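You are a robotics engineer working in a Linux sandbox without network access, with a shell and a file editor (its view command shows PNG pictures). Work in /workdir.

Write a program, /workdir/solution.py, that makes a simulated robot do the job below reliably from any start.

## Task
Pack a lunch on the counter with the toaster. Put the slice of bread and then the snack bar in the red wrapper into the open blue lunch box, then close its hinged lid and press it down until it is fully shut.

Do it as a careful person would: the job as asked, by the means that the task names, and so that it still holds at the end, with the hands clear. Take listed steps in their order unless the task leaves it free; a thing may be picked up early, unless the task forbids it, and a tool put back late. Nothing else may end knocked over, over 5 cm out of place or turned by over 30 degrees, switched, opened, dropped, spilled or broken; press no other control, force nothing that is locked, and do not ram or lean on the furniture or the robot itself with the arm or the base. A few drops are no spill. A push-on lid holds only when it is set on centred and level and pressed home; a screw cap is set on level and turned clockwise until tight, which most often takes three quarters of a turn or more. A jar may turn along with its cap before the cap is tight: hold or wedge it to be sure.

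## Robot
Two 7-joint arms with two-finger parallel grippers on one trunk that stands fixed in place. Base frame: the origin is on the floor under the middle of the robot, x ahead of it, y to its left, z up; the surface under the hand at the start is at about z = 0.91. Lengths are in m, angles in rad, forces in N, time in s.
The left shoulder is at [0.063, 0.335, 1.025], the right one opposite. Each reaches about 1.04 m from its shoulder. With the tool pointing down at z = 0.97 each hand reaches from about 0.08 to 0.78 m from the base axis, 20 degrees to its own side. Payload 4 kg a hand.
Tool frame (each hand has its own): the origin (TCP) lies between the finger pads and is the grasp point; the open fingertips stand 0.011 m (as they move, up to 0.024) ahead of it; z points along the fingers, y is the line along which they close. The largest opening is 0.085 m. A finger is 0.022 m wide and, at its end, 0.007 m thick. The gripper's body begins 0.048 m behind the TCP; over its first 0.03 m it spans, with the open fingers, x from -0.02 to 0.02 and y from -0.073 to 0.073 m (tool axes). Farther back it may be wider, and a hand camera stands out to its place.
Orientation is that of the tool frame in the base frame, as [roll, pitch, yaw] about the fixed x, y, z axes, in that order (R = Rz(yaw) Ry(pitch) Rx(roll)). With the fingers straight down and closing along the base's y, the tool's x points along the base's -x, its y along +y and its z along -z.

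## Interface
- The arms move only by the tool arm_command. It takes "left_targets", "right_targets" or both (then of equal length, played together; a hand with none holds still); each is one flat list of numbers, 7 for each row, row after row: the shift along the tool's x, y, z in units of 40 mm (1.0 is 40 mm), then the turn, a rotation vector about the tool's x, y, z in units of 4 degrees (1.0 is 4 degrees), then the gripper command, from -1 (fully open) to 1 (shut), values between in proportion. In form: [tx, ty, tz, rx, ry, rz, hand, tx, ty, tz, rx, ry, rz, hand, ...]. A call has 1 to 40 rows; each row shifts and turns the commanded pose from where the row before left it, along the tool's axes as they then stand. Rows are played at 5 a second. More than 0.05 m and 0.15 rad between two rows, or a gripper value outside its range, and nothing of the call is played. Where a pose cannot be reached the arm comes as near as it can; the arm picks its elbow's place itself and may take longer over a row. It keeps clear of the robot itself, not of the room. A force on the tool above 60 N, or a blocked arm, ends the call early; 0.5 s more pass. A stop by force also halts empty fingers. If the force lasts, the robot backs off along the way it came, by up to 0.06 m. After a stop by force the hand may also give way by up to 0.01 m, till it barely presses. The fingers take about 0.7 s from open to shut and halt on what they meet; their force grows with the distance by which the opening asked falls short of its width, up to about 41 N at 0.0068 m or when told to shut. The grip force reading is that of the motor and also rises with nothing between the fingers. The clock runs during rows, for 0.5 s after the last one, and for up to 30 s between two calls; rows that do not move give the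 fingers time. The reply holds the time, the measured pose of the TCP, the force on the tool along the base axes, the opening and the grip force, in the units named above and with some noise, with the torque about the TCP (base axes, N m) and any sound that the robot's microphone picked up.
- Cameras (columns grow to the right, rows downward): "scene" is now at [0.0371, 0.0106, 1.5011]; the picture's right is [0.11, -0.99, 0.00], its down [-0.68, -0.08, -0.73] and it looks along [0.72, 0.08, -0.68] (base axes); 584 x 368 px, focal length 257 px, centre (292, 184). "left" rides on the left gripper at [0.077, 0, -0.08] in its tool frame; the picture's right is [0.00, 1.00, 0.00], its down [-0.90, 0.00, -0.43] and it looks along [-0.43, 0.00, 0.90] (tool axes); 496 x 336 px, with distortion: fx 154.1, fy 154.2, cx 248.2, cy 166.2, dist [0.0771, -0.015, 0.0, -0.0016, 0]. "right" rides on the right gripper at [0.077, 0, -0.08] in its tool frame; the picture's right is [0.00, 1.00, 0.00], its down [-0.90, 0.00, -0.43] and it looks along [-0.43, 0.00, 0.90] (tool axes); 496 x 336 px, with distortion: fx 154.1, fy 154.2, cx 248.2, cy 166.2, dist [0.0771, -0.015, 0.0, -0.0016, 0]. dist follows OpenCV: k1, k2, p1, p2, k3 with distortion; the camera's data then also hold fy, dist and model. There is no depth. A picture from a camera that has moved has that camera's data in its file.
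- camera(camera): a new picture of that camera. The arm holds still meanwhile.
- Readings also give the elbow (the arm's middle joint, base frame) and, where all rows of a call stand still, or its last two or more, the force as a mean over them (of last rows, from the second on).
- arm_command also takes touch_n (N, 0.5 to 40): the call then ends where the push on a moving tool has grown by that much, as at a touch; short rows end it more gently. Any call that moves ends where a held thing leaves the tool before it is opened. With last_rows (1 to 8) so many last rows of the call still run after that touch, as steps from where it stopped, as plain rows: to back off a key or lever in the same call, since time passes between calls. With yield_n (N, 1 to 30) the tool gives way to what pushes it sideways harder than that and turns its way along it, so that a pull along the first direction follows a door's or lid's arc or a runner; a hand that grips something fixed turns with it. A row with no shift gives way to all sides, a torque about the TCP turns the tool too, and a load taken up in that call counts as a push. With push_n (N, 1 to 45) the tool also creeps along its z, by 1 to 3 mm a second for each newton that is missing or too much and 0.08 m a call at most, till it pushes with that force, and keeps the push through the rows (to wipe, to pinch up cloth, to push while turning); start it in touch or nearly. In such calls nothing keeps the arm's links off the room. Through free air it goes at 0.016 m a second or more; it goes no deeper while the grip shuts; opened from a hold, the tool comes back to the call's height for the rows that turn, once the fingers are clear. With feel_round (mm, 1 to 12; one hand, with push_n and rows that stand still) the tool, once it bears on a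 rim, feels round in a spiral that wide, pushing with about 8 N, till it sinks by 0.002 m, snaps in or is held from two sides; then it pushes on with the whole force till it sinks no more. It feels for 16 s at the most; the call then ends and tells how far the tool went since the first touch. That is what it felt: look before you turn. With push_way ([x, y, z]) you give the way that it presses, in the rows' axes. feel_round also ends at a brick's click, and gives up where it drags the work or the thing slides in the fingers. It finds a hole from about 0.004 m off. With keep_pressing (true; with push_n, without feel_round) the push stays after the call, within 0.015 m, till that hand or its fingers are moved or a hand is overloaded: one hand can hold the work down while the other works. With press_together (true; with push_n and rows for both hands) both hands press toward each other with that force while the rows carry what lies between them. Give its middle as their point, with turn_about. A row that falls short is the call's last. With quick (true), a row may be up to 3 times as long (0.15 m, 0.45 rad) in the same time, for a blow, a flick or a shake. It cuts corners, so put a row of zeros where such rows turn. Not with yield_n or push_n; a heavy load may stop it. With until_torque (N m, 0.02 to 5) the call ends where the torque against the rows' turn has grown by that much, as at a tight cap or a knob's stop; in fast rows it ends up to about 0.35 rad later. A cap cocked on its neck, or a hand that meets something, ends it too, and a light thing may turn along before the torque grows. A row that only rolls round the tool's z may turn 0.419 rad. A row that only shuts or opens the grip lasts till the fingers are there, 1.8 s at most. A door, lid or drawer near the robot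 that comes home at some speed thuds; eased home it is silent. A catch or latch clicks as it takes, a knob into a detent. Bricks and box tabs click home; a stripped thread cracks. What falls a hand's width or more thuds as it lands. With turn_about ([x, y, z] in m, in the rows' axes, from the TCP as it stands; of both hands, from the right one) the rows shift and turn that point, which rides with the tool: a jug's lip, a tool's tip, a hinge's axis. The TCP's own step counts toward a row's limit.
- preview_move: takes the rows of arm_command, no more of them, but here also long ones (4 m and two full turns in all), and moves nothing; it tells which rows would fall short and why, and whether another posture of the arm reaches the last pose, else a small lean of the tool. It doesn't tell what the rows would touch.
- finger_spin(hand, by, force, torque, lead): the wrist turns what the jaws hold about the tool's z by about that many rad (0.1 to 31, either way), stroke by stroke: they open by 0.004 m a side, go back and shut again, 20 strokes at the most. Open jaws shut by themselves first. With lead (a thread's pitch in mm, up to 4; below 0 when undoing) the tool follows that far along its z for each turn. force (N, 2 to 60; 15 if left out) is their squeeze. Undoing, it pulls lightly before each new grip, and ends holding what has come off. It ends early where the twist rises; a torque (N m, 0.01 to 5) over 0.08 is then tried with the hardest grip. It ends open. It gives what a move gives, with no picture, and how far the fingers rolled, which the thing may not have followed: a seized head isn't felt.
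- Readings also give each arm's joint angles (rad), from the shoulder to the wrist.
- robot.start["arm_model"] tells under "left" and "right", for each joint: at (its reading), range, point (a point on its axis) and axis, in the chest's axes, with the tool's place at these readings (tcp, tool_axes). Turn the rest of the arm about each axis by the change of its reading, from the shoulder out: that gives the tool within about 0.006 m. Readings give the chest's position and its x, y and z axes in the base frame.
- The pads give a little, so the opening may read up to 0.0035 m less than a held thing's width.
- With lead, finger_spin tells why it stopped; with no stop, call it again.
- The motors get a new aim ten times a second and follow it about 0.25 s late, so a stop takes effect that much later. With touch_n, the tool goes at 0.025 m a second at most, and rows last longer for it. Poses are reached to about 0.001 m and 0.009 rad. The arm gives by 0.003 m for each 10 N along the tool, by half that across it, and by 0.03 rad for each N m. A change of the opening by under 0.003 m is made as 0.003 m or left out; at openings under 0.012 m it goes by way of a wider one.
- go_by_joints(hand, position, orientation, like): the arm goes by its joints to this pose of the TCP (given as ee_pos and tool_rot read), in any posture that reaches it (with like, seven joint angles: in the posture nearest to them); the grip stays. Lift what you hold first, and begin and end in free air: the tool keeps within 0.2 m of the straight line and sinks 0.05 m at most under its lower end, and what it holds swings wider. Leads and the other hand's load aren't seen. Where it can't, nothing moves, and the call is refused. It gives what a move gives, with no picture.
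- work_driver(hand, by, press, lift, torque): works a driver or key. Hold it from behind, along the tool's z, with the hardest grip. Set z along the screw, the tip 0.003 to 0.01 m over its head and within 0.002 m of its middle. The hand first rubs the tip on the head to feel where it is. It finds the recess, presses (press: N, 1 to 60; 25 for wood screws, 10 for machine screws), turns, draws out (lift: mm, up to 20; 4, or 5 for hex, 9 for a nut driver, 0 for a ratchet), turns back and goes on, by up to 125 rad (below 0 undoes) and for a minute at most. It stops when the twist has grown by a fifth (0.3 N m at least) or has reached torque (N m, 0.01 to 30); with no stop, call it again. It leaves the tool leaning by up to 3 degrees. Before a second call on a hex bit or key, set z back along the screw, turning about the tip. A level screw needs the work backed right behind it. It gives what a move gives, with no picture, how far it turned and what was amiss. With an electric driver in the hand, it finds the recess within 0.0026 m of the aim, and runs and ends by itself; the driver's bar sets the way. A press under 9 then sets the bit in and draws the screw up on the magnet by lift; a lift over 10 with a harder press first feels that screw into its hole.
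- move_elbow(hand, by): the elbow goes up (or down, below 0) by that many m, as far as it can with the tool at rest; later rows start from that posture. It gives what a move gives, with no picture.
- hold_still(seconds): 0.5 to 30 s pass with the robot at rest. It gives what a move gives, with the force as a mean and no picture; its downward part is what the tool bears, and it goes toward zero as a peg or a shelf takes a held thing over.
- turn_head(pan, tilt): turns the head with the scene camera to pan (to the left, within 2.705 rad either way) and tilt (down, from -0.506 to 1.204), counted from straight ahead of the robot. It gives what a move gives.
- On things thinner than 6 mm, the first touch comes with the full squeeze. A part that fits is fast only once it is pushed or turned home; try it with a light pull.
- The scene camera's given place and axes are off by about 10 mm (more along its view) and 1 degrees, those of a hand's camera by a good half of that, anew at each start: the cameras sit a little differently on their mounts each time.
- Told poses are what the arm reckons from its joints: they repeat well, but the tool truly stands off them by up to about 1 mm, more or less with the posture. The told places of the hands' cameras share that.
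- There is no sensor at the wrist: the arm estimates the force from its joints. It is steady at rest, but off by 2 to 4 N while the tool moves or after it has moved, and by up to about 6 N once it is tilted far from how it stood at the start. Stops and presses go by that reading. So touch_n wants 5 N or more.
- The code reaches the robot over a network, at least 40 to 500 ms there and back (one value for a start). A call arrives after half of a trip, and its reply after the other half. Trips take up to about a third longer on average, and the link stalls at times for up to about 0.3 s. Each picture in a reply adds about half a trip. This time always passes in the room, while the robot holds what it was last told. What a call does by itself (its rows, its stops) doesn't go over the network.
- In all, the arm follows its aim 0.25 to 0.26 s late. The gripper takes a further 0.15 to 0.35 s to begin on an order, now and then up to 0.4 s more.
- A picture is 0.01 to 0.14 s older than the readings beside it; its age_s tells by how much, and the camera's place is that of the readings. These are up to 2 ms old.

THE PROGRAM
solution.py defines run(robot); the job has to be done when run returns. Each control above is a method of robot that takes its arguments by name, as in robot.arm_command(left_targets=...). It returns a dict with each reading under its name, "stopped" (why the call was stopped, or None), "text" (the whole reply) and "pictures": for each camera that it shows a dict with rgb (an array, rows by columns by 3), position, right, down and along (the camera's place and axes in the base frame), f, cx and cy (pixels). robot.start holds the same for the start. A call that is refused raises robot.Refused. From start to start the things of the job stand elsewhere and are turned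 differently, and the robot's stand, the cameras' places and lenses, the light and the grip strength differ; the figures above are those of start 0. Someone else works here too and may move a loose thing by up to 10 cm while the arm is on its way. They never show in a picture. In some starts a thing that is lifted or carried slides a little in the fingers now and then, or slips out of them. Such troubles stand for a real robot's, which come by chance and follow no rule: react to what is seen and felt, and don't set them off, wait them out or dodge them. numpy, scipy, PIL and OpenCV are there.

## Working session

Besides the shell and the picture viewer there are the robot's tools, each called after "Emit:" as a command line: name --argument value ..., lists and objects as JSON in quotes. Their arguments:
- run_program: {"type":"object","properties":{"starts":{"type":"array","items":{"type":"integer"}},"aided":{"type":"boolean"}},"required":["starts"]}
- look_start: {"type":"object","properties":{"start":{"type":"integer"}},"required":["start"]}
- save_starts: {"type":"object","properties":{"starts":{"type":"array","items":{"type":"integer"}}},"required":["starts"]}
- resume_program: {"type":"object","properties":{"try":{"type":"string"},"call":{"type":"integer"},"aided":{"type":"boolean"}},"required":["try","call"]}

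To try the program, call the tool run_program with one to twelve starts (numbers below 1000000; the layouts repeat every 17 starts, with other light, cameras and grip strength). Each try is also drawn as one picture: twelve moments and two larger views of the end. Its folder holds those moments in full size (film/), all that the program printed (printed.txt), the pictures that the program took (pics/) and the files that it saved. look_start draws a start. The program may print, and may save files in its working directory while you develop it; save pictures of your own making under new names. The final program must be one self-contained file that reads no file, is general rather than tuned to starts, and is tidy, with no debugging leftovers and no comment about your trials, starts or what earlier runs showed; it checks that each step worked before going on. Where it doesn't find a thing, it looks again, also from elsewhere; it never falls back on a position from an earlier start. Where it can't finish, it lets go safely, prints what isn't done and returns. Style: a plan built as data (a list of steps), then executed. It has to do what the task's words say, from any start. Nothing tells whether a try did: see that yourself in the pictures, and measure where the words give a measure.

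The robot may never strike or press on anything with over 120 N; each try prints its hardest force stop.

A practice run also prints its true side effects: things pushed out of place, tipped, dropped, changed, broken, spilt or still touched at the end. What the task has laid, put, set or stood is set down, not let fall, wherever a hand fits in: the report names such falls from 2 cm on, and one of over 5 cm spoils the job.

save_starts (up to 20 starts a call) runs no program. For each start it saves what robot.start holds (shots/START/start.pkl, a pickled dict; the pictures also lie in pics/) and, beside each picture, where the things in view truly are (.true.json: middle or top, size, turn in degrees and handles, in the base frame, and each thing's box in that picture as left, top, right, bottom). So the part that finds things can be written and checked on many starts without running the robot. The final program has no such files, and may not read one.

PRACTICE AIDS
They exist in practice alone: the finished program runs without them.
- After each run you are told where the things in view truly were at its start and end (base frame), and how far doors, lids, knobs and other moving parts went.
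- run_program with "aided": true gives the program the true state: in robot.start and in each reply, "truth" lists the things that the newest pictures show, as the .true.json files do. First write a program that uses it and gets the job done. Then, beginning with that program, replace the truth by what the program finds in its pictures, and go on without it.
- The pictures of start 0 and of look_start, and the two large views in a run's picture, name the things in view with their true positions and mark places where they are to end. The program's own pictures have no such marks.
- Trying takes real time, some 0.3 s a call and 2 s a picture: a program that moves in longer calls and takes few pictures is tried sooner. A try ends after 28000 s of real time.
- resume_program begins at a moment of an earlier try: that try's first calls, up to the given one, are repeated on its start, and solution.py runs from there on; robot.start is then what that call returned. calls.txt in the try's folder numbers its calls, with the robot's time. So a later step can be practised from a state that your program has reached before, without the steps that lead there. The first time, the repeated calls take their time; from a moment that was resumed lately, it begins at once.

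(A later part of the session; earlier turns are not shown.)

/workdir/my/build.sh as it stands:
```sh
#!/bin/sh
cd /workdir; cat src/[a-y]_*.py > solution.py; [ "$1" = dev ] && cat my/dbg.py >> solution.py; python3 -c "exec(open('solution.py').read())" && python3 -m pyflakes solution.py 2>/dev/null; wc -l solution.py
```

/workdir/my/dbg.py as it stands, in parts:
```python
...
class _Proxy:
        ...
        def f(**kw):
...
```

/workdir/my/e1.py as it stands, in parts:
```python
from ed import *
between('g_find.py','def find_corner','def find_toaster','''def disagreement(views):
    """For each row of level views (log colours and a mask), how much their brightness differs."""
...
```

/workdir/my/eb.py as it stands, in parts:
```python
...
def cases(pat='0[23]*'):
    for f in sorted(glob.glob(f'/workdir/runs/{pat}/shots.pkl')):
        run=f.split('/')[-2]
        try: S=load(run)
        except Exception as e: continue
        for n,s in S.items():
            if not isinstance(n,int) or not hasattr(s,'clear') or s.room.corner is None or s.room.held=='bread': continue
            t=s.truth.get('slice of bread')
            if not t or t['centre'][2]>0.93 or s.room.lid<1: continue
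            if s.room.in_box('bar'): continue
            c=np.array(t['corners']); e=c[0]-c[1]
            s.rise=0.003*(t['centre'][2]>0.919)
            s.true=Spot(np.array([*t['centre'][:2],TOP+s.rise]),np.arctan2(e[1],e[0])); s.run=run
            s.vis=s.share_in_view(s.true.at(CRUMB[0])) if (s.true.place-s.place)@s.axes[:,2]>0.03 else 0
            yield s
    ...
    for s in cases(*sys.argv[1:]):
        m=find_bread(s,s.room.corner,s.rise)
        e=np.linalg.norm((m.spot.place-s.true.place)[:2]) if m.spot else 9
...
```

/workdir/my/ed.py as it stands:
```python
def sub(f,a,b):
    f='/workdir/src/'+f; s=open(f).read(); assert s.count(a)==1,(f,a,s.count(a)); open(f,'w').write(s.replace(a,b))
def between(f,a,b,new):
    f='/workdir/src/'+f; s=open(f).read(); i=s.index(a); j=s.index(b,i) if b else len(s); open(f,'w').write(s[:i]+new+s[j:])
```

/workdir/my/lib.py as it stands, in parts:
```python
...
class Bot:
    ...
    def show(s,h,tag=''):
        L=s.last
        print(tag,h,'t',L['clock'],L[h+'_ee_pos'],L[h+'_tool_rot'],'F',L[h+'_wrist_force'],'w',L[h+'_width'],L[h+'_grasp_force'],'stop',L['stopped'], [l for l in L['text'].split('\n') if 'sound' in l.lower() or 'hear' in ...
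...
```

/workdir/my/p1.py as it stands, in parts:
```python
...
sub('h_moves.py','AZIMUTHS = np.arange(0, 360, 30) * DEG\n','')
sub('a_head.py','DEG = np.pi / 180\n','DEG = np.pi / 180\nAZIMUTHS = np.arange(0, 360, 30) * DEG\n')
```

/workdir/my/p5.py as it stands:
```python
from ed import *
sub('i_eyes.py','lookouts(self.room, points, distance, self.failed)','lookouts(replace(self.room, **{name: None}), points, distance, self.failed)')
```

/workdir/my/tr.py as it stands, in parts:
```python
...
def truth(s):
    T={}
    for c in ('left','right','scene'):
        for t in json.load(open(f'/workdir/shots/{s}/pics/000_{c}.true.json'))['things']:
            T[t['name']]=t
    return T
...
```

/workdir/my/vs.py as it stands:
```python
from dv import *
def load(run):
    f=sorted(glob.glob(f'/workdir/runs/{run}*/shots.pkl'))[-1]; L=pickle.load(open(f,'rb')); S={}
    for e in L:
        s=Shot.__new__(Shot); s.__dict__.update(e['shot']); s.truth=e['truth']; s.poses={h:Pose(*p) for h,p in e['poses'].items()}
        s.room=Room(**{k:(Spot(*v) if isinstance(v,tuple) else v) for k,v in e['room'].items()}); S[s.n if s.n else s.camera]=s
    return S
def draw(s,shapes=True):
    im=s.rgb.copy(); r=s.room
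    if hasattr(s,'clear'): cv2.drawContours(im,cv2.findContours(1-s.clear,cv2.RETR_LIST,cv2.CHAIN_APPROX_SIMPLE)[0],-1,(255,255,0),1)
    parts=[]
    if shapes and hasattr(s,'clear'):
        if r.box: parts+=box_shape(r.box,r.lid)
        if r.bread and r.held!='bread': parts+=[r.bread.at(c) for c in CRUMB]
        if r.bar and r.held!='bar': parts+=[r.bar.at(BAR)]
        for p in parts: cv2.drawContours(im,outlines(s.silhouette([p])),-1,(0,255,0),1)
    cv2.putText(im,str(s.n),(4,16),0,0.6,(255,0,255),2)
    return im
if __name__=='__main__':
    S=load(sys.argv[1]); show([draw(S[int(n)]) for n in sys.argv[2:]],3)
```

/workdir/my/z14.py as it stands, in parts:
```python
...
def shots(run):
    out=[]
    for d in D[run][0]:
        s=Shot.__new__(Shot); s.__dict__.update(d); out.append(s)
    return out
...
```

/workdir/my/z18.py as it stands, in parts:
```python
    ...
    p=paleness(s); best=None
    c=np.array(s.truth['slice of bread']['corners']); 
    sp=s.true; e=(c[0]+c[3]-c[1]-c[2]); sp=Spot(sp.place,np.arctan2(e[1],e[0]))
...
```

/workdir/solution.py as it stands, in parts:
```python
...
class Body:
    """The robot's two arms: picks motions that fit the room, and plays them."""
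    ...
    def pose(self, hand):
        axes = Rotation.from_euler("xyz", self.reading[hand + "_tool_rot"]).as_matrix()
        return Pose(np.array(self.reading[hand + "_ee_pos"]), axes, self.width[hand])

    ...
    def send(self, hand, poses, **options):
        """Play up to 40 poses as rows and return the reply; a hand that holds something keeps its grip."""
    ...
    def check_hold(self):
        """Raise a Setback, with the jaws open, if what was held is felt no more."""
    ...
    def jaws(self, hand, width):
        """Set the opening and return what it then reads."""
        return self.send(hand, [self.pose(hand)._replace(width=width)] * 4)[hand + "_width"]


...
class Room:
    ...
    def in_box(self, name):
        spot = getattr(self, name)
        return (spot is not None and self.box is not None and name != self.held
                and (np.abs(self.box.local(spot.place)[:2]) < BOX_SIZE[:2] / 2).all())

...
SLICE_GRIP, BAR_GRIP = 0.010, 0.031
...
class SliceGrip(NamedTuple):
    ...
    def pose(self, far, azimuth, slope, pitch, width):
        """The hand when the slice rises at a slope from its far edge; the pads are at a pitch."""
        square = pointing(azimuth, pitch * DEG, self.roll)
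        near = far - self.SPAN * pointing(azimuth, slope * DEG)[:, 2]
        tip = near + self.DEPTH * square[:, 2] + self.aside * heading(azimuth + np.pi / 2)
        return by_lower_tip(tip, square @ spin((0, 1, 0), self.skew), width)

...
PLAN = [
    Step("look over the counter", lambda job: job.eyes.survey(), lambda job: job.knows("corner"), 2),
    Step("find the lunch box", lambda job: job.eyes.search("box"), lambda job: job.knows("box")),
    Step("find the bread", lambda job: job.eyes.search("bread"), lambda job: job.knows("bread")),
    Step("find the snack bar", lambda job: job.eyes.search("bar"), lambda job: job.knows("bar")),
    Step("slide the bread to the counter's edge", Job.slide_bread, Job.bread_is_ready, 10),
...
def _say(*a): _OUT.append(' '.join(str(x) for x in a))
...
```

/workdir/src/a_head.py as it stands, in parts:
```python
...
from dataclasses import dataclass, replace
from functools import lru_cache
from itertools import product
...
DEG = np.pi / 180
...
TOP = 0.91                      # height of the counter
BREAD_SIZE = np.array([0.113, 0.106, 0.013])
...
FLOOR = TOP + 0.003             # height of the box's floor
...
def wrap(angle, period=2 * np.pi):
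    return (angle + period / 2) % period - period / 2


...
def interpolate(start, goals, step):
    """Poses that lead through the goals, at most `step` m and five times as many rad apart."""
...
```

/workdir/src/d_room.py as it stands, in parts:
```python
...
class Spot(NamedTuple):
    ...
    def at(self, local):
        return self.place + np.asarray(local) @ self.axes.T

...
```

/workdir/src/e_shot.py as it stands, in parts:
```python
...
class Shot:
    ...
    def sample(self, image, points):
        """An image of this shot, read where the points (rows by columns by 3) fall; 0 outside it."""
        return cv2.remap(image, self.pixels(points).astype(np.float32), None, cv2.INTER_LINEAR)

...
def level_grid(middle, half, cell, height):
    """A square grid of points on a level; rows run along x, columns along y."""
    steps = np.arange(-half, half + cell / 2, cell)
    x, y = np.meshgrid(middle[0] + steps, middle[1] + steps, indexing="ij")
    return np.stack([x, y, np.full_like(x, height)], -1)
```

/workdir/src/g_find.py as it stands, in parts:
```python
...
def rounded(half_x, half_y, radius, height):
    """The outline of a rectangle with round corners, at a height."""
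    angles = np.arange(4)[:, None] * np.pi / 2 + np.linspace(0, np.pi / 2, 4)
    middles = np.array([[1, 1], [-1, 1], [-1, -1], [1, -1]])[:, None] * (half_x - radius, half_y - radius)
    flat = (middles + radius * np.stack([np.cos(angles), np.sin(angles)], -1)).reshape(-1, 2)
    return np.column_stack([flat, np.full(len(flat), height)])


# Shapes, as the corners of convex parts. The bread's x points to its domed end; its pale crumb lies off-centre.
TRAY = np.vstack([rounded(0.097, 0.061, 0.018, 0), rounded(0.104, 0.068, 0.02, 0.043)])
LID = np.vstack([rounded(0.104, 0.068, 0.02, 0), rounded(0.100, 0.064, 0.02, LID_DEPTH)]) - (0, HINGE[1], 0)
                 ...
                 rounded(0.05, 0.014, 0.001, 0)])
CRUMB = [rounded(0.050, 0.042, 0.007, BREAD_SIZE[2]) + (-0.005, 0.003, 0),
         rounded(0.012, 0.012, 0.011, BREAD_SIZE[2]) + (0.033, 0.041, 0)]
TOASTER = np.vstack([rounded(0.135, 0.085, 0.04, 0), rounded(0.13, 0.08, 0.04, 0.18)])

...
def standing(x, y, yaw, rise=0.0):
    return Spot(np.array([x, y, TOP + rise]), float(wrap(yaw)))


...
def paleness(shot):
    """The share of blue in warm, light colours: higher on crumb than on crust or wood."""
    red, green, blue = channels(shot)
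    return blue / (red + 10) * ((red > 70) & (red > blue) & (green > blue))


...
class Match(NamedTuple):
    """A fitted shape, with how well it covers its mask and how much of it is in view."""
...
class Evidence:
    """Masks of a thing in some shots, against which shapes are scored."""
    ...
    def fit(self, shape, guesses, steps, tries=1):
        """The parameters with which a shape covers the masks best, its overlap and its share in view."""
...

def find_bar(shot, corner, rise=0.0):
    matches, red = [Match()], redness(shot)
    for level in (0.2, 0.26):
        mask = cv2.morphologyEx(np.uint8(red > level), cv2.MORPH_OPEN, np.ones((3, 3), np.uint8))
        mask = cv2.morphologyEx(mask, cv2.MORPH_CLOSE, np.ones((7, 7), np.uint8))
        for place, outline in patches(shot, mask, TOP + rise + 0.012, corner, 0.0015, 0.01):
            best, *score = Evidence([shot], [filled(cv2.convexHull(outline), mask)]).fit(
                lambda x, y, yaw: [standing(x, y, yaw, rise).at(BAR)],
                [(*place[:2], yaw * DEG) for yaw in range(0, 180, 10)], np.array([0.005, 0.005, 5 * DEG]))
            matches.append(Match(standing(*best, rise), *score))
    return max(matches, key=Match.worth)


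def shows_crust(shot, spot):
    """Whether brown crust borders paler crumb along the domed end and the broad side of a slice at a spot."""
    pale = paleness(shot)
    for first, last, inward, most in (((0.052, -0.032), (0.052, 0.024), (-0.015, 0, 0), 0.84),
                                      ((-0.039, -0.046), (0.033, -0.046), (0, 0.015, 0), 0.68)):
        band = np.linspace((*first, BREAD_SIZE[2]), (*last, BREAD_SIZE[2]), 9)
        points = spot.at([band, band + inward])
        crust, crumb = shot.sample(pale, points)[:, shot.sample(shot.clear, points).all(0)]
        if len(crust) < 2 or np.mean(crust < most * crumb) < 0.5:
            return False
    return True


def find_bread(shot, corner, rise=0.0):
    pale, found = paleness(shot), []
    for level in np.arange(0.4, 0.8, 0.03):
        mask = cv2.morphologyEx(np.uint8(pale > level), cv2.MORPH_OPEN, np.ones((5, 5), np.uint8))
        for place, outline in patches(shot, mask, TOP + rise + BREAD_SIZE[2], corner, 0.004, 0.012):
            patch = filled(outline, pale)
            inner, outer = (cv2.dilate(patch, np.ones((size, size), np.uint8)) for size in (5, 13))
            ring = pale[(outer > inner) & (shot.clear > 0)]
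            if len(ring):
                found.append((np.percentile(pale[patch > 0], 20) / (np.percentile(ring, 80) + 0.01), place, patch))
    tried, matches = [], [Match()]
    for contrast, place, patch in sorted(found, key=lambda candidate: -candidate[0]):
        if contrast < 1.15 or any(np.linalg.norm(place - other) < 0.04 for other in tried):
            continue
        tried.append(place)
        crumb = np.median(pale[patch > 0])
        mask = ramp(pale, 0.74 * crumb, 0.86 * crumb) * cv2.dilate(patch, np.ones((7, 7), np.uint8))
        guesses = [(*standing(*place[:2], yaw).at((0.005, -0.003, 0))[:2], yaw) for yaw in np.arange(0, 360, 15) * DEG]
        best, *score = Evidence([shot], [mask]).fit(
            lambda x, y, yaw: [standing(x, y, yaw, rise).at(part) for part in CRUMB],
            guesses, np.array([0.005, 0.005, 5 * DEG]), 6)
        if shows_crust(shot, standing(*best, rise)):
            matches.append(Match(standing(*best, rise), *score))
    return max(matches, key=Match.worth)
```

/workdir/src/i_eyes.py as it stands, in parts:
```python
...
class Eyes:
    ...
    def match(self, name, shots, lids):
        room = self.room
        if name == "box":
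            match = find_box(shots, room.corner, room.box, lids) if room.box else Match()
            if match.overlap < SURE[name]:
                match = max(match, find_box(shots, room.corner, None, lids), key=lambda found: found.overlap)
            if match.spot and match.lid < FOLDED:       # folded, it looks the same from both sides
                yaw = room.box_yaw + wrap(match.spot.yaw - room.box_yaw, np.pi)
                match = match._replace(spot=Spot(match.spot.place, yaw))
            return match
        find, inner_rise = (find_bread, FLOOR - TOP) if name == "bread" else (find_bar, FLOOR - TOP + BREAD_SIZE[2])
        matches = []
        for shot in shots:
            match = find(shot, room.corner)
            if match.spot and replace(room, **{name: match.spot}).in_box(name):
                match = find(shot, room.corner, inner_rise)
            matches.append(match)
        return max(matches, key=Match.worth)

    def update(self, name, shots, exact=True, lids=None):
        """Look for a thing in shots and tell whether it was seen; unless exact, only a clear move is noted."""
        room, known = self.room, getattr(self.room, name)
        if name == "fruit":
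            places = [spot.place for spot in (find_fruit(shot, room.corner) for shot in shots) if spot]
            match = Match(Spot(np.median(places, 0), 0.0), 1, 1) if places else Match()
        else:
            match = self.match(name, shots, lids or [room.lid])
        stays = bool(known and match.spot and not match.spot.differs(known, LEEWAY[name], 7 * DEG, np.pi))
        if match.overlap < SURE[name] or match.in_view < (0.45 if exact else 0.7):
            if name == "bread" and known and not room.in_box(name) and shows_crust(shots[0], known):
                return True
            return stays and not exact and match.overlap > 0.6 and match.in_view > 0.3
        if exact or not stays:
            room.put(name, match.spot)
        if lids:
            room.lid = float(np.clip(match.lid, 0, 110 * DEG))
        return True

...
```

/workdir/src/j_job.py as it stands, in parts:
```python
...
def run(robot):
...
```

```bash
cd /workdir/my && cat > e4.py <<'E'
from ed import *
sub('g_find.py','''# Shapes, as the corners of convex parts. The bread's x points to its domed end; its pale crumb lies off-centre.
''','''class Face(NamedTuple):
    """One face of the slice, whose x points to its domed end."""
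    crumb: list                 # the pale parts
    dome: tuple                 # the range of y over which brown crust borders the domed end
    flank: tuple                # the range of x over which it borders the side toward -y


# Shapes are given as the corners of convex parts.
''')
between('g_find.py','CRUMB = [','TOASTER = ','''FACES = (Face([rounded(0.050, 0.042, 0.007, BREAD_SIZE[2]) + (-0.005, 0.003, 0),
               rounded(0.012, 0.012, 0.011, BREAD_SIZE[2]) + (0.033, 0.041, 0)], (-0.032, 0.024), (-0.039, 0.033)),
         Face([rounded(0.053, 0.045, 0.010, BREAD_SIZE[2]) + (-0.003, 0.002, 0),
               rounded(0.014, 0.053, 0.013, BREAD_SIZE[2]) + (0.033, 0, 0)], (-0.012, 0.004), (-0.03, 0.0)))
''')
sub('g_find.py','''(red > blue) & (green > blue))''','''(red > blue) & (green - blue > 0.35 * (red - blue)))''')
between('g_find.py','def shows_crust','        band = np.linspace','''def shows_crust(shot, spot, face):
    """Whether brown crust borders paler crumb where it does on a slice that lies at a spot with this face up."""
    pale = paleness(shot)
    for (first, last), inward, most in (([(0.052, y) for y in face.dome], (-0.018, 0, 0), 0.84),
                                        ([(x, -0.046) for x in face.flank], (0, 0.015, 0), 0.68)):
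''')
sub('g_find.py','def find_bread(shot, corner, rise=0.0):','def find_bread(shot, corner, rise, faces):')
between('g_find.py','''        best, *score = Evidence([shot], [mask]).fit(
            lambda x, y, yaw: [standing(x, y, yaw, rise).at(part) for part in CRUMB]''',None,'''        for face in faces:
            best, *score = Evidence([shot], [mask]).fit(
                lambda x, y, yaw: [standing(x, y, yaw, rise).at(part) for part in face.crumb],
                guesses, np.array([0.005, 0.005, 5 * DEG]), 6)
            if shows_crust(shot, standing(*best, rise), face):
                matches.append(Match(standing(*best, rise), *score))
    return max(matches, key=Match.worth)
''')
E
while pgrep -f eb.py >/dev/null; do sleep 3; done; python3 e4.py; sed -i 's/CRUMB\[0\]/FACES[0].crumb[0]/; s/find_bread(s,s.room.corner,s.rise)/find_bread(s,s.room.corner,s.rise,FACES[:int(os.environ.get("NF",1))])/' eb.py; sed -i 's/for c in CRUMB/for c in FACES[0].crumb/' vs.py
export OMP_NUM_THREADS=1; (python3 eb.py '03[012]*' > eb_new.txt &) ; NF=2 python3 eb.py 033_start141; while pgrep -f eb.py >/dev/null; do sleep 3; done; grep '^(' eb_old.txt; echo; grep '^(' eb_new.txt
```

```text
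033_start141 139 ('hand', 'vis', '', 'off') o0.80 v0.59 e13
033_start141 177 ('hand', 'vis', '', 'none') o0.00 v0.00 e9000
033_start141 182 ('hand', 'vis', '', 'none') o0.00 v0.00 e9000
033_start141 185 ('hand', 'vis', '', 'none') o0.71 v1.00 e266
033_start141 190 ('hand', 'vis', '', 'none') o0.00 v0.00 e9000
033_start141 197 ('hand', 'vis', '', 'none') o0.00 v0.00 e9000
033_start141 200 ('hand', 'vis', '', 'none') o0.00 v0.00 e9000
033_start141 205 ('hand', 'vis', '', 'none') o0.00 v0.00 e9000
033_start141 208 ('hand', 'vis', '', 'none') o0.00 v0.00 e9000
033_start141 233 ('hand', 'vis', '', 'none') o0.00 v0.00 e9000
033_start141 239 ('hand', 'vis', '', 'none') o0.00 v0.00 e9000
033_start141 250 ('hand', 'vis', '', 'none') o0.00 v0.00 e9000
033_start141 256 ('hand', 'vis', '', 'none') o0.00 v0.00 e9000
033_start141 260 ('hand', 'vis', '', 'off') o0.78 v0.74 e7
033_start141 273 ('hand', 'vis', '', 'none') o0.00 v0.00 e9000
033_start141 276 ('hand', 'vis', '', 'none') o0.00 v0.00 e9000
033_start141 279 ('hand', 'vis', '', 'none') o0.00 v0.00 e9000
033_start141 294 ('hand', 'vis', '', 'none') o0.00 v0.00 e9000
033_start141 307 ('hand', 'vis', '', 'none') o0.00 v0.00 e9000
033_start141 350 ('hand', 'vis', 'box', 'none') o0.00 v0.00 e9000
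033_start141 379 ('hand', 'vis', 'box', 'none') o0.00 v0.00 e9000
033_start141 389 ('hand', 'vis', 'box', 'none') o0.00 v0.00 e9000
033_start141 392 ('hand', 'vis', 'box', 'none') o0.00 v0.00 e9000
033_start141 402 ('hand', 'vis', 'box', 'none') o0.00 v0.00 e9000
('hand', 'hid', '', 'none') 4
('hand', 'hid', 'box', 'none') 3
('hand', 'vis', '', 'good') 32
('hand', 'vis', '', 'none') 17
('hand', 'vis', '', 'off') 2
('hand', 'vis', 'box', 'good') 2
('hand', 'vis', 'box', 'none') 5
('scene', 'hid', '', 'none') 3
('scene', 'hid', 'box', 'none') 3
('scene', 'vis', '', 'good') 7
('scene', 'vis', '', 'none') 15
('scene', 'vis', 'box', 'none') 3
('hand', 'hid', 'box', 'none') 75
('hand', 'vis', '', 'good') 95
('hand', 'vis', '', 'none') 5
('hand', 'vis', 'box', 'FALSE') 2
('hand', 'vis', 'box', 'good') 20
('hand', 'vis', 'box', 'none') 34
('scene', 'hid', '', 'none') 30
('scene', 'hid', 'box', 'none') 46
('scene', 'vis', '', 'good') 33
('scene', 'vis', '', 'none') 12
('scene', 'vis', '', 'off') 1
('scene', 'vis', 'box', 'good') 8
('scene', 'vis', 'box', 'none') 38
('scene', 'vis', 'box', 'off') 1

('hand', 'hid', 'box', 'none') 75
('hand', 'vis', '', 'good') 94
('hand', 'vis', '', 'none') 6
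('hand', 'vis', 'box', 'FALSE') 1
('hand', 'vis', 'box', 'good') 20
('hand', 'vis', 'box', 'none') 35
('scene', 'hid', '', 'none') 30
('scene', 'hid', 'box', 'none') 46
('scene', 'vis', '', 'FALSE') 1
('scene', 'vis', '', 'good') 34
('scene', 'vis', '', 'none') 11
('scene', 'vis', 'box', 'good') 11
('scene', 'vis', 'box', 'none') 34
('scene', 'vis', 'box', 'off') 2
```

```bash
cd /workdir/my && grep -v '^(' eb_new.txt | grep -v "'box', 'none'"; echo; grep -v '^(' eb_old.txt | grep -v "'box', 'none'"; cat > z19.py <<'E'
from vs import *
S=load('033_start141'); ims=[]
for n in (139,177,185,190,233,256,260,276,294,307):
    s=S[n]; c=np.array(s.truth['slice of bread']['centre']); g=level_grid(c,0.09,0.0006,TOP+0.013)
    p=paleness(s); f=lambda a: np.ascontiguousarray(a[::-1,::-1])
    ims.append(np.vstack([f(s.sample(s.rgb,g)),cv2.cvtColor(f(np.uint8(np.clip(s.sample(p*s.clear,g)*300,0,255))),cv2.COLOR_GRAY2RGB)]))
    cv2.putText(ims[-1],str(n),(4,16),0,0.6,(255,0,255),2)
show(ims,5)
E
python3 z19.py
```

```text
030_start12 60 ('hand', 'vis', '', 'none') o0.64 v1.00 e2
030_start12 70 ('hand', 'vis', '', 'none') o0.64 v1.00 e3
030_start13 55 ('scene', 'vis', '', 'FALSE') o0.83 v0.50 e22
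031_start119 42 ('hand', 'vis', '', 'none') o0.60 v0.56 e4
032_start136 44 ('hand', 'vis', '', 'none') o0.00 v0.00 e9000
032_start145 93 ('scene', 'vis', 'box', 'off') o0.90 v1.00 e10
032_start145 109 ('scene', 'vis', 'box', 'off') o0.93 v0.75 e12
032_start145 111 ('hand', 'vis', 'box', 'FALSE') o0.74 v0.50 e228
032_start147 39 ('hand', 'vis', '', 'none') o0.00 v0.00 e9000
032_start150 39 ('hand', 'vis', '', 'none') o0.00 v0.00 e9000

030_start12 60 ('hand', 'vis', '', 'none') o0.00 v0.00 e9000
030_start12 70 ('hand', 'vis', '', 'none') o0.00 v0.00 e9000
030_start13 55 ('scene', 'vis', '', 'off') o0.84 v0.50 e19
030_start16 86 ('hand', 'vis', 'box', 'FALSE') o0.91 v1.00 e23
031_start119 46 ('hand', 'vis', '', 'none') o0.00 v0.00 e9000
032_start136 44 ('hand', 'vis', '', 'none') o0.00 v0.00 e9000
032_start145 108 ('hand', 'vis', 'box', 'FALSE') o0.87 v0.50 e366
032_start145 109 ('scene', 'vis', 'box', 'off') o0.91 v0.75 e10
032_start147 39 ('hand', 'vis', '', 'none') o0.00 v0.00 e9000
```

View /workdir/my/z.png

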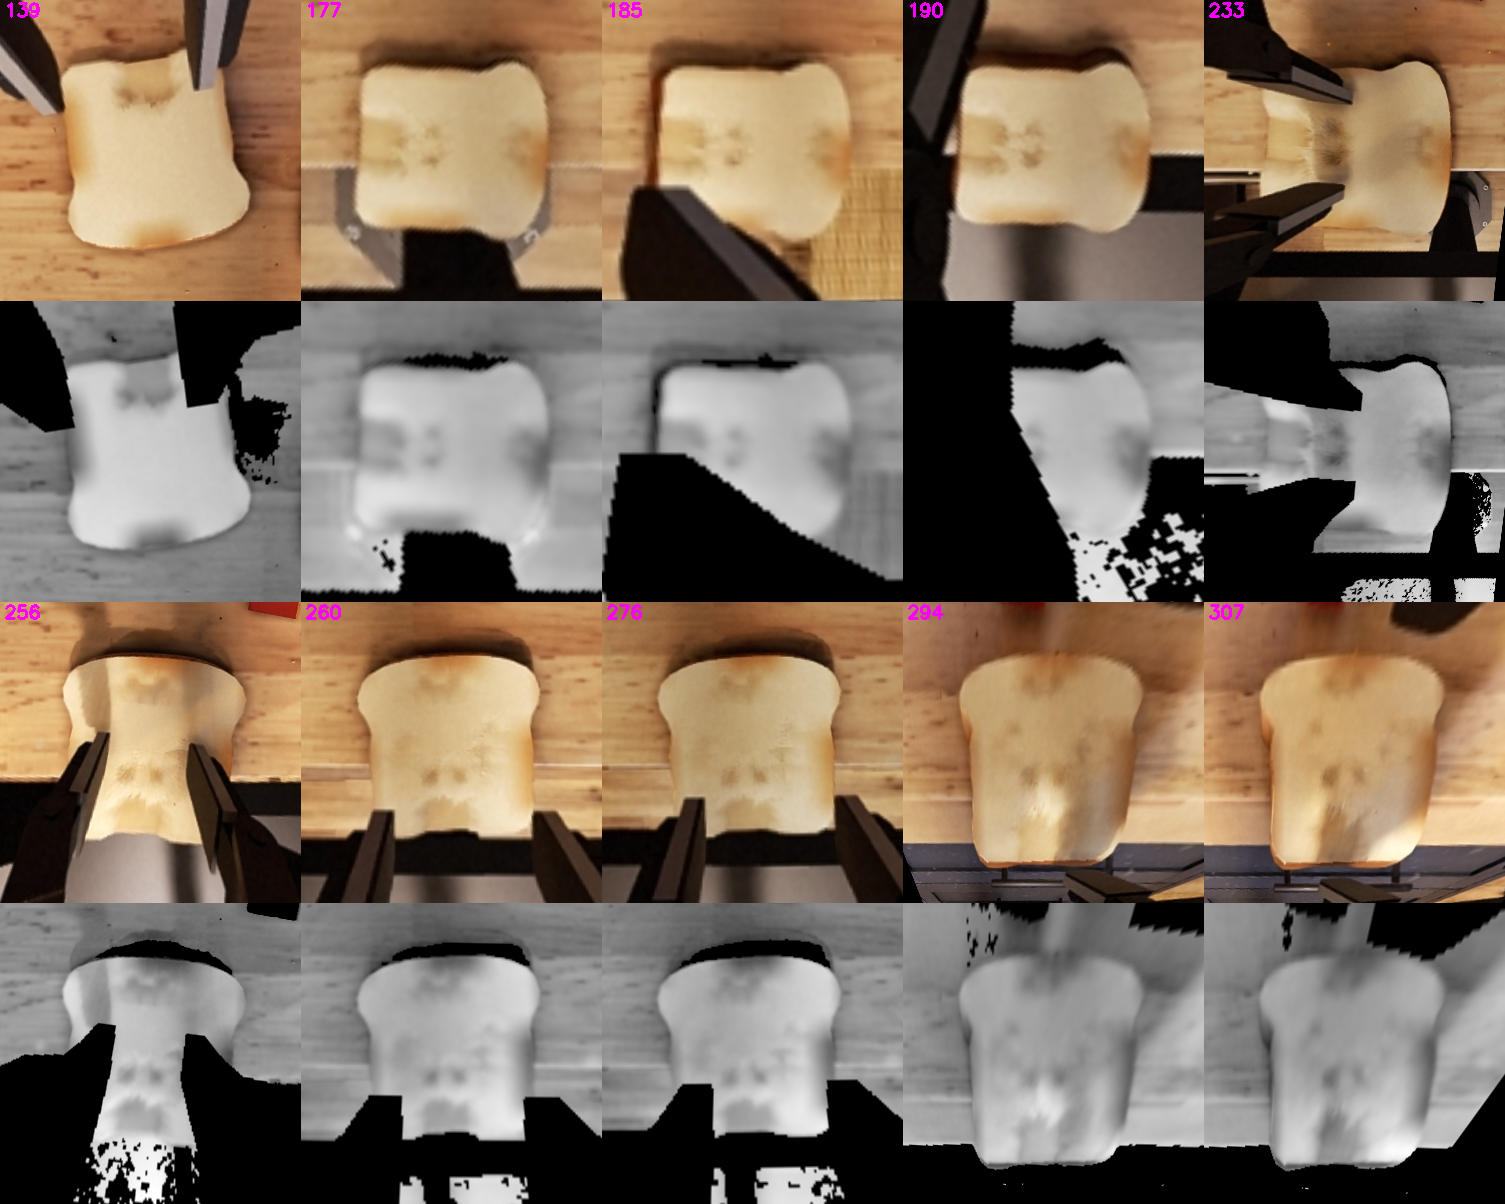

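```bash
cd /workdir/my && cat > e5.py <<'E'
from ed import *
sub('g_find.py','''(red > blue) & (green - blue > 0.35 * (red - blue)))''','''(red > blue) & (green > blue))''')
between('g_find.py','''        for face in faces:
''',None,'''        fits = [(*Evidence([shot], [mask]).fit(
            lambda x, y, yaw: [standing(x, y, yaw, rise).at(part) for part in face.crumb],
            guesses, np.array([0.005, 0.005, 5 * DEG]), 6), face) for face in faces]
        best, *score, face = max(fits, key=lambda fit: fit[1])
        if shows_crust(shot, standing(*best, rise), face):
            matches.append(Match(standing(*best, rise), *score))
    return max(matches, key=Match.worth)
''')
E
python3 e5.py; cat > z20.py <<'E'
from eb import *
import dv
of=dv.Evidence.fit
def fit(s,*a,**k):
    r=of(s,*a,**k); L.append(r); return r
dv.Evidence.fit=fit
for s in cases(sys.argv[1]):
    if s.camera=='scene' or s.vis<0.5 or s.n<int(sys.argv[2]): continue
    L=[]; m=find_bread(s,s.room.corner,s.rise,FACES)
    L=[r for r in L if np.linalg.norm(r[0][:2]-s.true.place[:2])<0.04]
    if L: print(s.run[9:],s.n,'OK' if m.spot else '--',*[f'[{np.round((r[0][:2]-s.true.place[:2])*1000)} {wrap(r[0][2])/DEG:.0f}d o{r[1]:.2f} v{r[2]:.2f}]' for r in L])
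E
export OMP_NUM_THREADS=1; python3 z20.py 033_start141 0 > a.txt & python3 z20.py 033_start0 0 > b.txt; wait; cat a.txt b.txt
```

```text
141 48 OK [[ 1. -0.] -58d o0.96 v0.51] [[ 2. -1.] -58d o0.88 v0.51]
141 51 OK [[-0. -0.] -58d o0.84 v0.50] [[ 0. -1.] -59d o0.78 v0.50]
141 56 OK [[-3.  0.] -2d o0.95 v0.62] [[-2.  1.] -2d o0.90 v0.56]
141 59 OK [[-3. -0.] -2d o0.95 v0.50] [[-5.  0.] -3d o0.90 v0.50]
141 62 OK [[-4. -1.] -3d o0.94 v0.50] [[-4. -2.] -5d o0.90 v0.50]
141 66 OK [[-2.  1.] -1d o0.94 v0.50] [[-3.  3.] -1d o0.90 v0.54]
141 81 OK [[-5. -0.] -1d o0.93 v1.00] [[-4. -1.] -0d o0.89 v1.00]
141 115 OK [[-2. -0.] -172d o0.82 v1.00] [[-1.  1.] -172d o0.86 v1.00]
141 118 OK [[-4. -1.] -171d o0.84 v1.00] [[-2.  1.] -171d o0.88 v1.00]
141 120 OK [[-5.  0.] -171d o0.81 v1.00] [[-3.  1.] -170d o0.85 v1.00]
141 123 OK [[-3.  0.] -172d o0.79 v1.00] [[-2.  0.] -170d o0.83 v1.00]
141 128 OK [[-4.  2.] 92d o0.80 v0.95] [[ 3. -2.] 9d o0.80 v0.66]
141 134 OK [[-3. -0.] -171d o0.80 v1.00] [[-2.  1.] -171d o0.84 v1.00]
141 139 -- [[-12.  -6.] -82d o0.80 v0.59] [[ 4. -2.] 8d o0.81 v0.69]
141 147 OK [[ 4. -2.] -1d o0.78 v0.56] [[-2.  0.] -173d o0.82 v0.50]
141 150 OK [[-2. -2.] -5d o0.74 v0.50] [[-3.  1.] -173d o0.76 v0.50]
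141 155 OK [[2. 7.] 84d o0.65 v0.67] [[-2. -2.] -94d o0.70 v0.56]
141 161 OK [[6. 9.] 87d o0.69 v1.00] [[3. 5.] 87d o0.71 v1.00]
141 163 OK [[ 4. 10.] 85d o0.66 v1.00] [[-1. -1.] -94d o0.70 v1.00]
141 166 OK [[3. 7.] 84d o0.67 v1.00] [[-1. -1.] -94d o0.73 v1.00]
141 185 -- [[ 0. -1.] -94d o0.87 v0.75] [[-0. -2.] -93d o0.91 v0.75]
141 197 -- [[ 2. -8.] -2d o0.57 v1.00] [[-2. -2.] -0d o0.60 v1.00]
141 200 -- [[ 2. -3.] -93d o0.83 v0.75] [[ 0. -3.] -91d o0.86 v0.75]
141 208 -- [[ 1. -1.] -95d o0.89 v0.50] [[-1. -2.] -92d o0.89 v0.50]
141 223 OK [[5. 9.] 85d o0.77 v1.00] [[-0. -1.] -93d o0.83 v1.00]
141 226 -- [[4. 8.] 85d o0.58 v1.00] [[3. 4.] 86d o0.61 v1.00]
141 230 OK [[-1. -5.] -96d o0.69 v0.62] [[-1. -4.] -94d o0.76 v0.56]
141 233 -- [[-3. -8.] -92d o0.63 v0.50] [[-4. -5.] 2d o0.71 v0.50]
141 236 OK [[-3. -6.] -96d o0.69 v0.56] [[-1. -3.] -94d o0.75 v0.56]
141 239 -- [[-4. -8.] -92d o0.64 v0.50] [[-4. -5.] 2d o0.72 v0.50]
141 244 OK [[3. 2.] -8d o0.81 v0.78] [[2. 1.] -6d o0.85 v0.75]
141 247 OK [[4. 1.] -8d o0.83 v0.75] [[3. 1.] -5d o0.88 v0.56]
141 253 OK [[3. 2.] -7d o0.84 v0.75] [[2. 0.] -6d o0.88 v0.56]
141 260 OK [[ 7. -2.] 1d o0.78 v0.74] [[ 4. -0.] 2d o0.84 v0.64]
141 263 OK [[ 7. -3.] 2d o0.81 v0.75] [[4. 0.] 4d o0.86 v0.69]
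141 270 OK [[ 7. -3.] 2d o0.82 v0.75] [[ 4. -0.] 3d o0.87 v0.66]
141 273 -- [[-12. -11.] 42d o0.75 v0.53] [[-20. -11.] 49d o0.81 v0.38]
141 276 -- [[ 7. -2.] 3d o0.81 v0.75] [[ 2. -2.] -89d o0.82 v0.62]
141 279 -- [[-24. -12.] -138d o0.73 v0.52] [[-20. -10.] 49d o0.80 v0.50]
141 283 OK [[ 9. -3.] 0d o0.85 v0.75] [[ 4. -1.] 2d o0.88 v0.75]
141 287 OK [[ 5. -2.] -2d o0.68 v1.00] [[ 3. -1.] 1d o0.72 v1.00]
141 301 OK [[ 4. -1.] -1d o0.74 v1.00] [[ 3. -1.] 2d o0.78 v1.00]
141 338 OK [[ 2. -2.] -89d o0.79 v1.00] [[ 0. -2.] -89d o0.83 v1.00]
141 343 OK [[ 2. -2.] -90d o0.78 v1.00] [[ 1. -2.] -88d o0.82 v1.00]
0 36 OK [[2. 2.] -15d o0.96 v0.50] [[-6. 11.] 166d o0.90 v0.55]
0 39 -- [[18. 33.] 75d o0.63 v0.75] [[ 8. 31.] -105d o0.69 v0.75]
0 43 OK [[2. 2.] -0d o0.95 v0.56] [[-9. 10.] 179d o0.89 v0.57]
0 57 OK [[-4.  1.] -2d o0.81 v1.00] [[-9.  1.] -176d o0.77 v0.93]
0 81 OK [[1. 1.] 1d o0.92 v0.58] [[-11.   8.] -179d o0.86 v0.56]
0 84 OK [[-0.  0.] 1d o0.93 v0.50] [[-11.   7.] -178d o0.88 v0.56]
0 87 -- [[1. 3.] -2d o0.68 v0.56] [[-4. 16.] -0d o0.74 v0.75]
0 91 OK [[1. 1.] -1d o0.94 v0.64] [[-8.  8.] -179d o0.88 v0.62]
0 97 OK [[-4.  0.] -3d o0.91 v1.00] [[-3. -0.] -2d o0.88 v0.88]
0 119 OK [[ 0. -1.] -0d o0.86 v1.00] [[ 1. -2.] 1d o0.80 v1.00]
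0 124 OK [[1. 1.] -2d o0.77 v0.57] [[-3.  5.] -3d o0.72 v0.62] [[1. 1.] -2d o0.90 v0.57] [[-9.  9.] 178d o0.86 v0.62]
0 127 OK [[1. 1.] -2d o0.79 v0.53] [[-4.  5.] -3d o0.75 v0.56] [[0. 1.] -1d o0.90 v0.51] [[-10.   8.] 178d o0.86 v0.56]
0 130 -- [[0. 4.] -6d o0.76 v0.56] [[-10.  12.] 175d o0.76 v0.62]
0 134 OK [[1. 1.] 1d o0.92 v0.63] [[-10.   8.] -179d o0.87 v0.62]
0 140 OK [[-5.  0.] -2d o0.86 v1.00] [[-4. -0.] -1d o0.83 v1.00]
0 162 OK [[ 1. -0.] 1d o0.86 v1.00] [[ 1. -2.] 2d o0.81 v1.00]
0 168 OK [[1. 1.] -1d o0.74 v0.58] [[-4.  4.] -2d o0.70 v0.62] [[1. 1.] -1d o0.90 v0.58] [[-9.  9.] 179d o0.85 v0.62]
0 171 OK [[0. 3.] -3d o0.76 v0.56] [[-10.  12.] 175d o0.75 v0.62]
0 175 OK [[0. 0.] 1d o0.92 v0.61] [[-10.   8.] -179d o0.87 v0.62]
0 181 OK [[-4. -1.] -1d o0.86 v1.00] [[-4. -1.] 0d o0.83 v0.95]
```

```bash
cd /workdir/my && cat > e6.py <<'E'
from ed import *
between('i_eyes.py','        find, inner_rise =','    def update(','''        find = partial(find_bread, faces=self.faces()) if name == "bread" else find_bar
        matches = []
        for shot in shots:
            match = find(shot, room.corner, 0.0)
            if match.spot and replace(room, **{name: match.spot}).in_box(name):
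                match = find(shot, room.corner, FLOOR - TOP + BREAD_SIZE[2] * (name == "bar"))
            matches.append(match)
        return max(matches, key=Match.worth)

    def faces(self):
        return FACES if self.room.tumbled else FACES[:1]

''')
sub('i_eyes.py','''            if name == "bread" and known and not room.in_box(name) and shows_crust(shots[0], known):
''','''            if (name == "bread" and known and not room.in_box(name)
                    and any(shows_crust(shots[0], known, face) for face in self.faces())):
''')
sub('a_head.py','import lru_cache','import lru_cache, partial')
sub('g_find.py','def find_bar(shot, corner, rise=0.0):','def find_bar(shot, corner, rise):')
E
python3 e6.py; cat > fD.py <<'E'

_f2=Body.follow; _done=[]
def _drop(b,h,*legs,**o):
    if legs and legs[0].name=='carry' and b.room.held=='bread' and not _done:
        _done.append(1); poses=interpolate(b.pose(h),legs[0].goals,legs[0].step)
        k=int(np.random.default_rng(int(abs(b.room.bread.place[1])*1e6)).uniform(0.15,0.8)*len(poses))+1
        b.send(h,poses[:k][:40]); held,b.room.held=b.room.held,None
        _say('  FORCED DROP at',k,len(poses),np.round(b.pose(h).place,3))
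        b.send(h,[p._replace(width=0.03) for p in poses[k:k+3]]+[poses[min(k+2,len(poses)-1)]._replace(width=0.03)]*5); b.jaws(h,SLICE_GRIP); b.room.held=held; b.check_hold()
    _f2(b,h,*legs,**o)
Body.follow=_drop
PLAN[:]=PLAN[:8]
E
./build.sh dev; cat fD.py >> ../solution.py
```

```text
1908 solution.py
```

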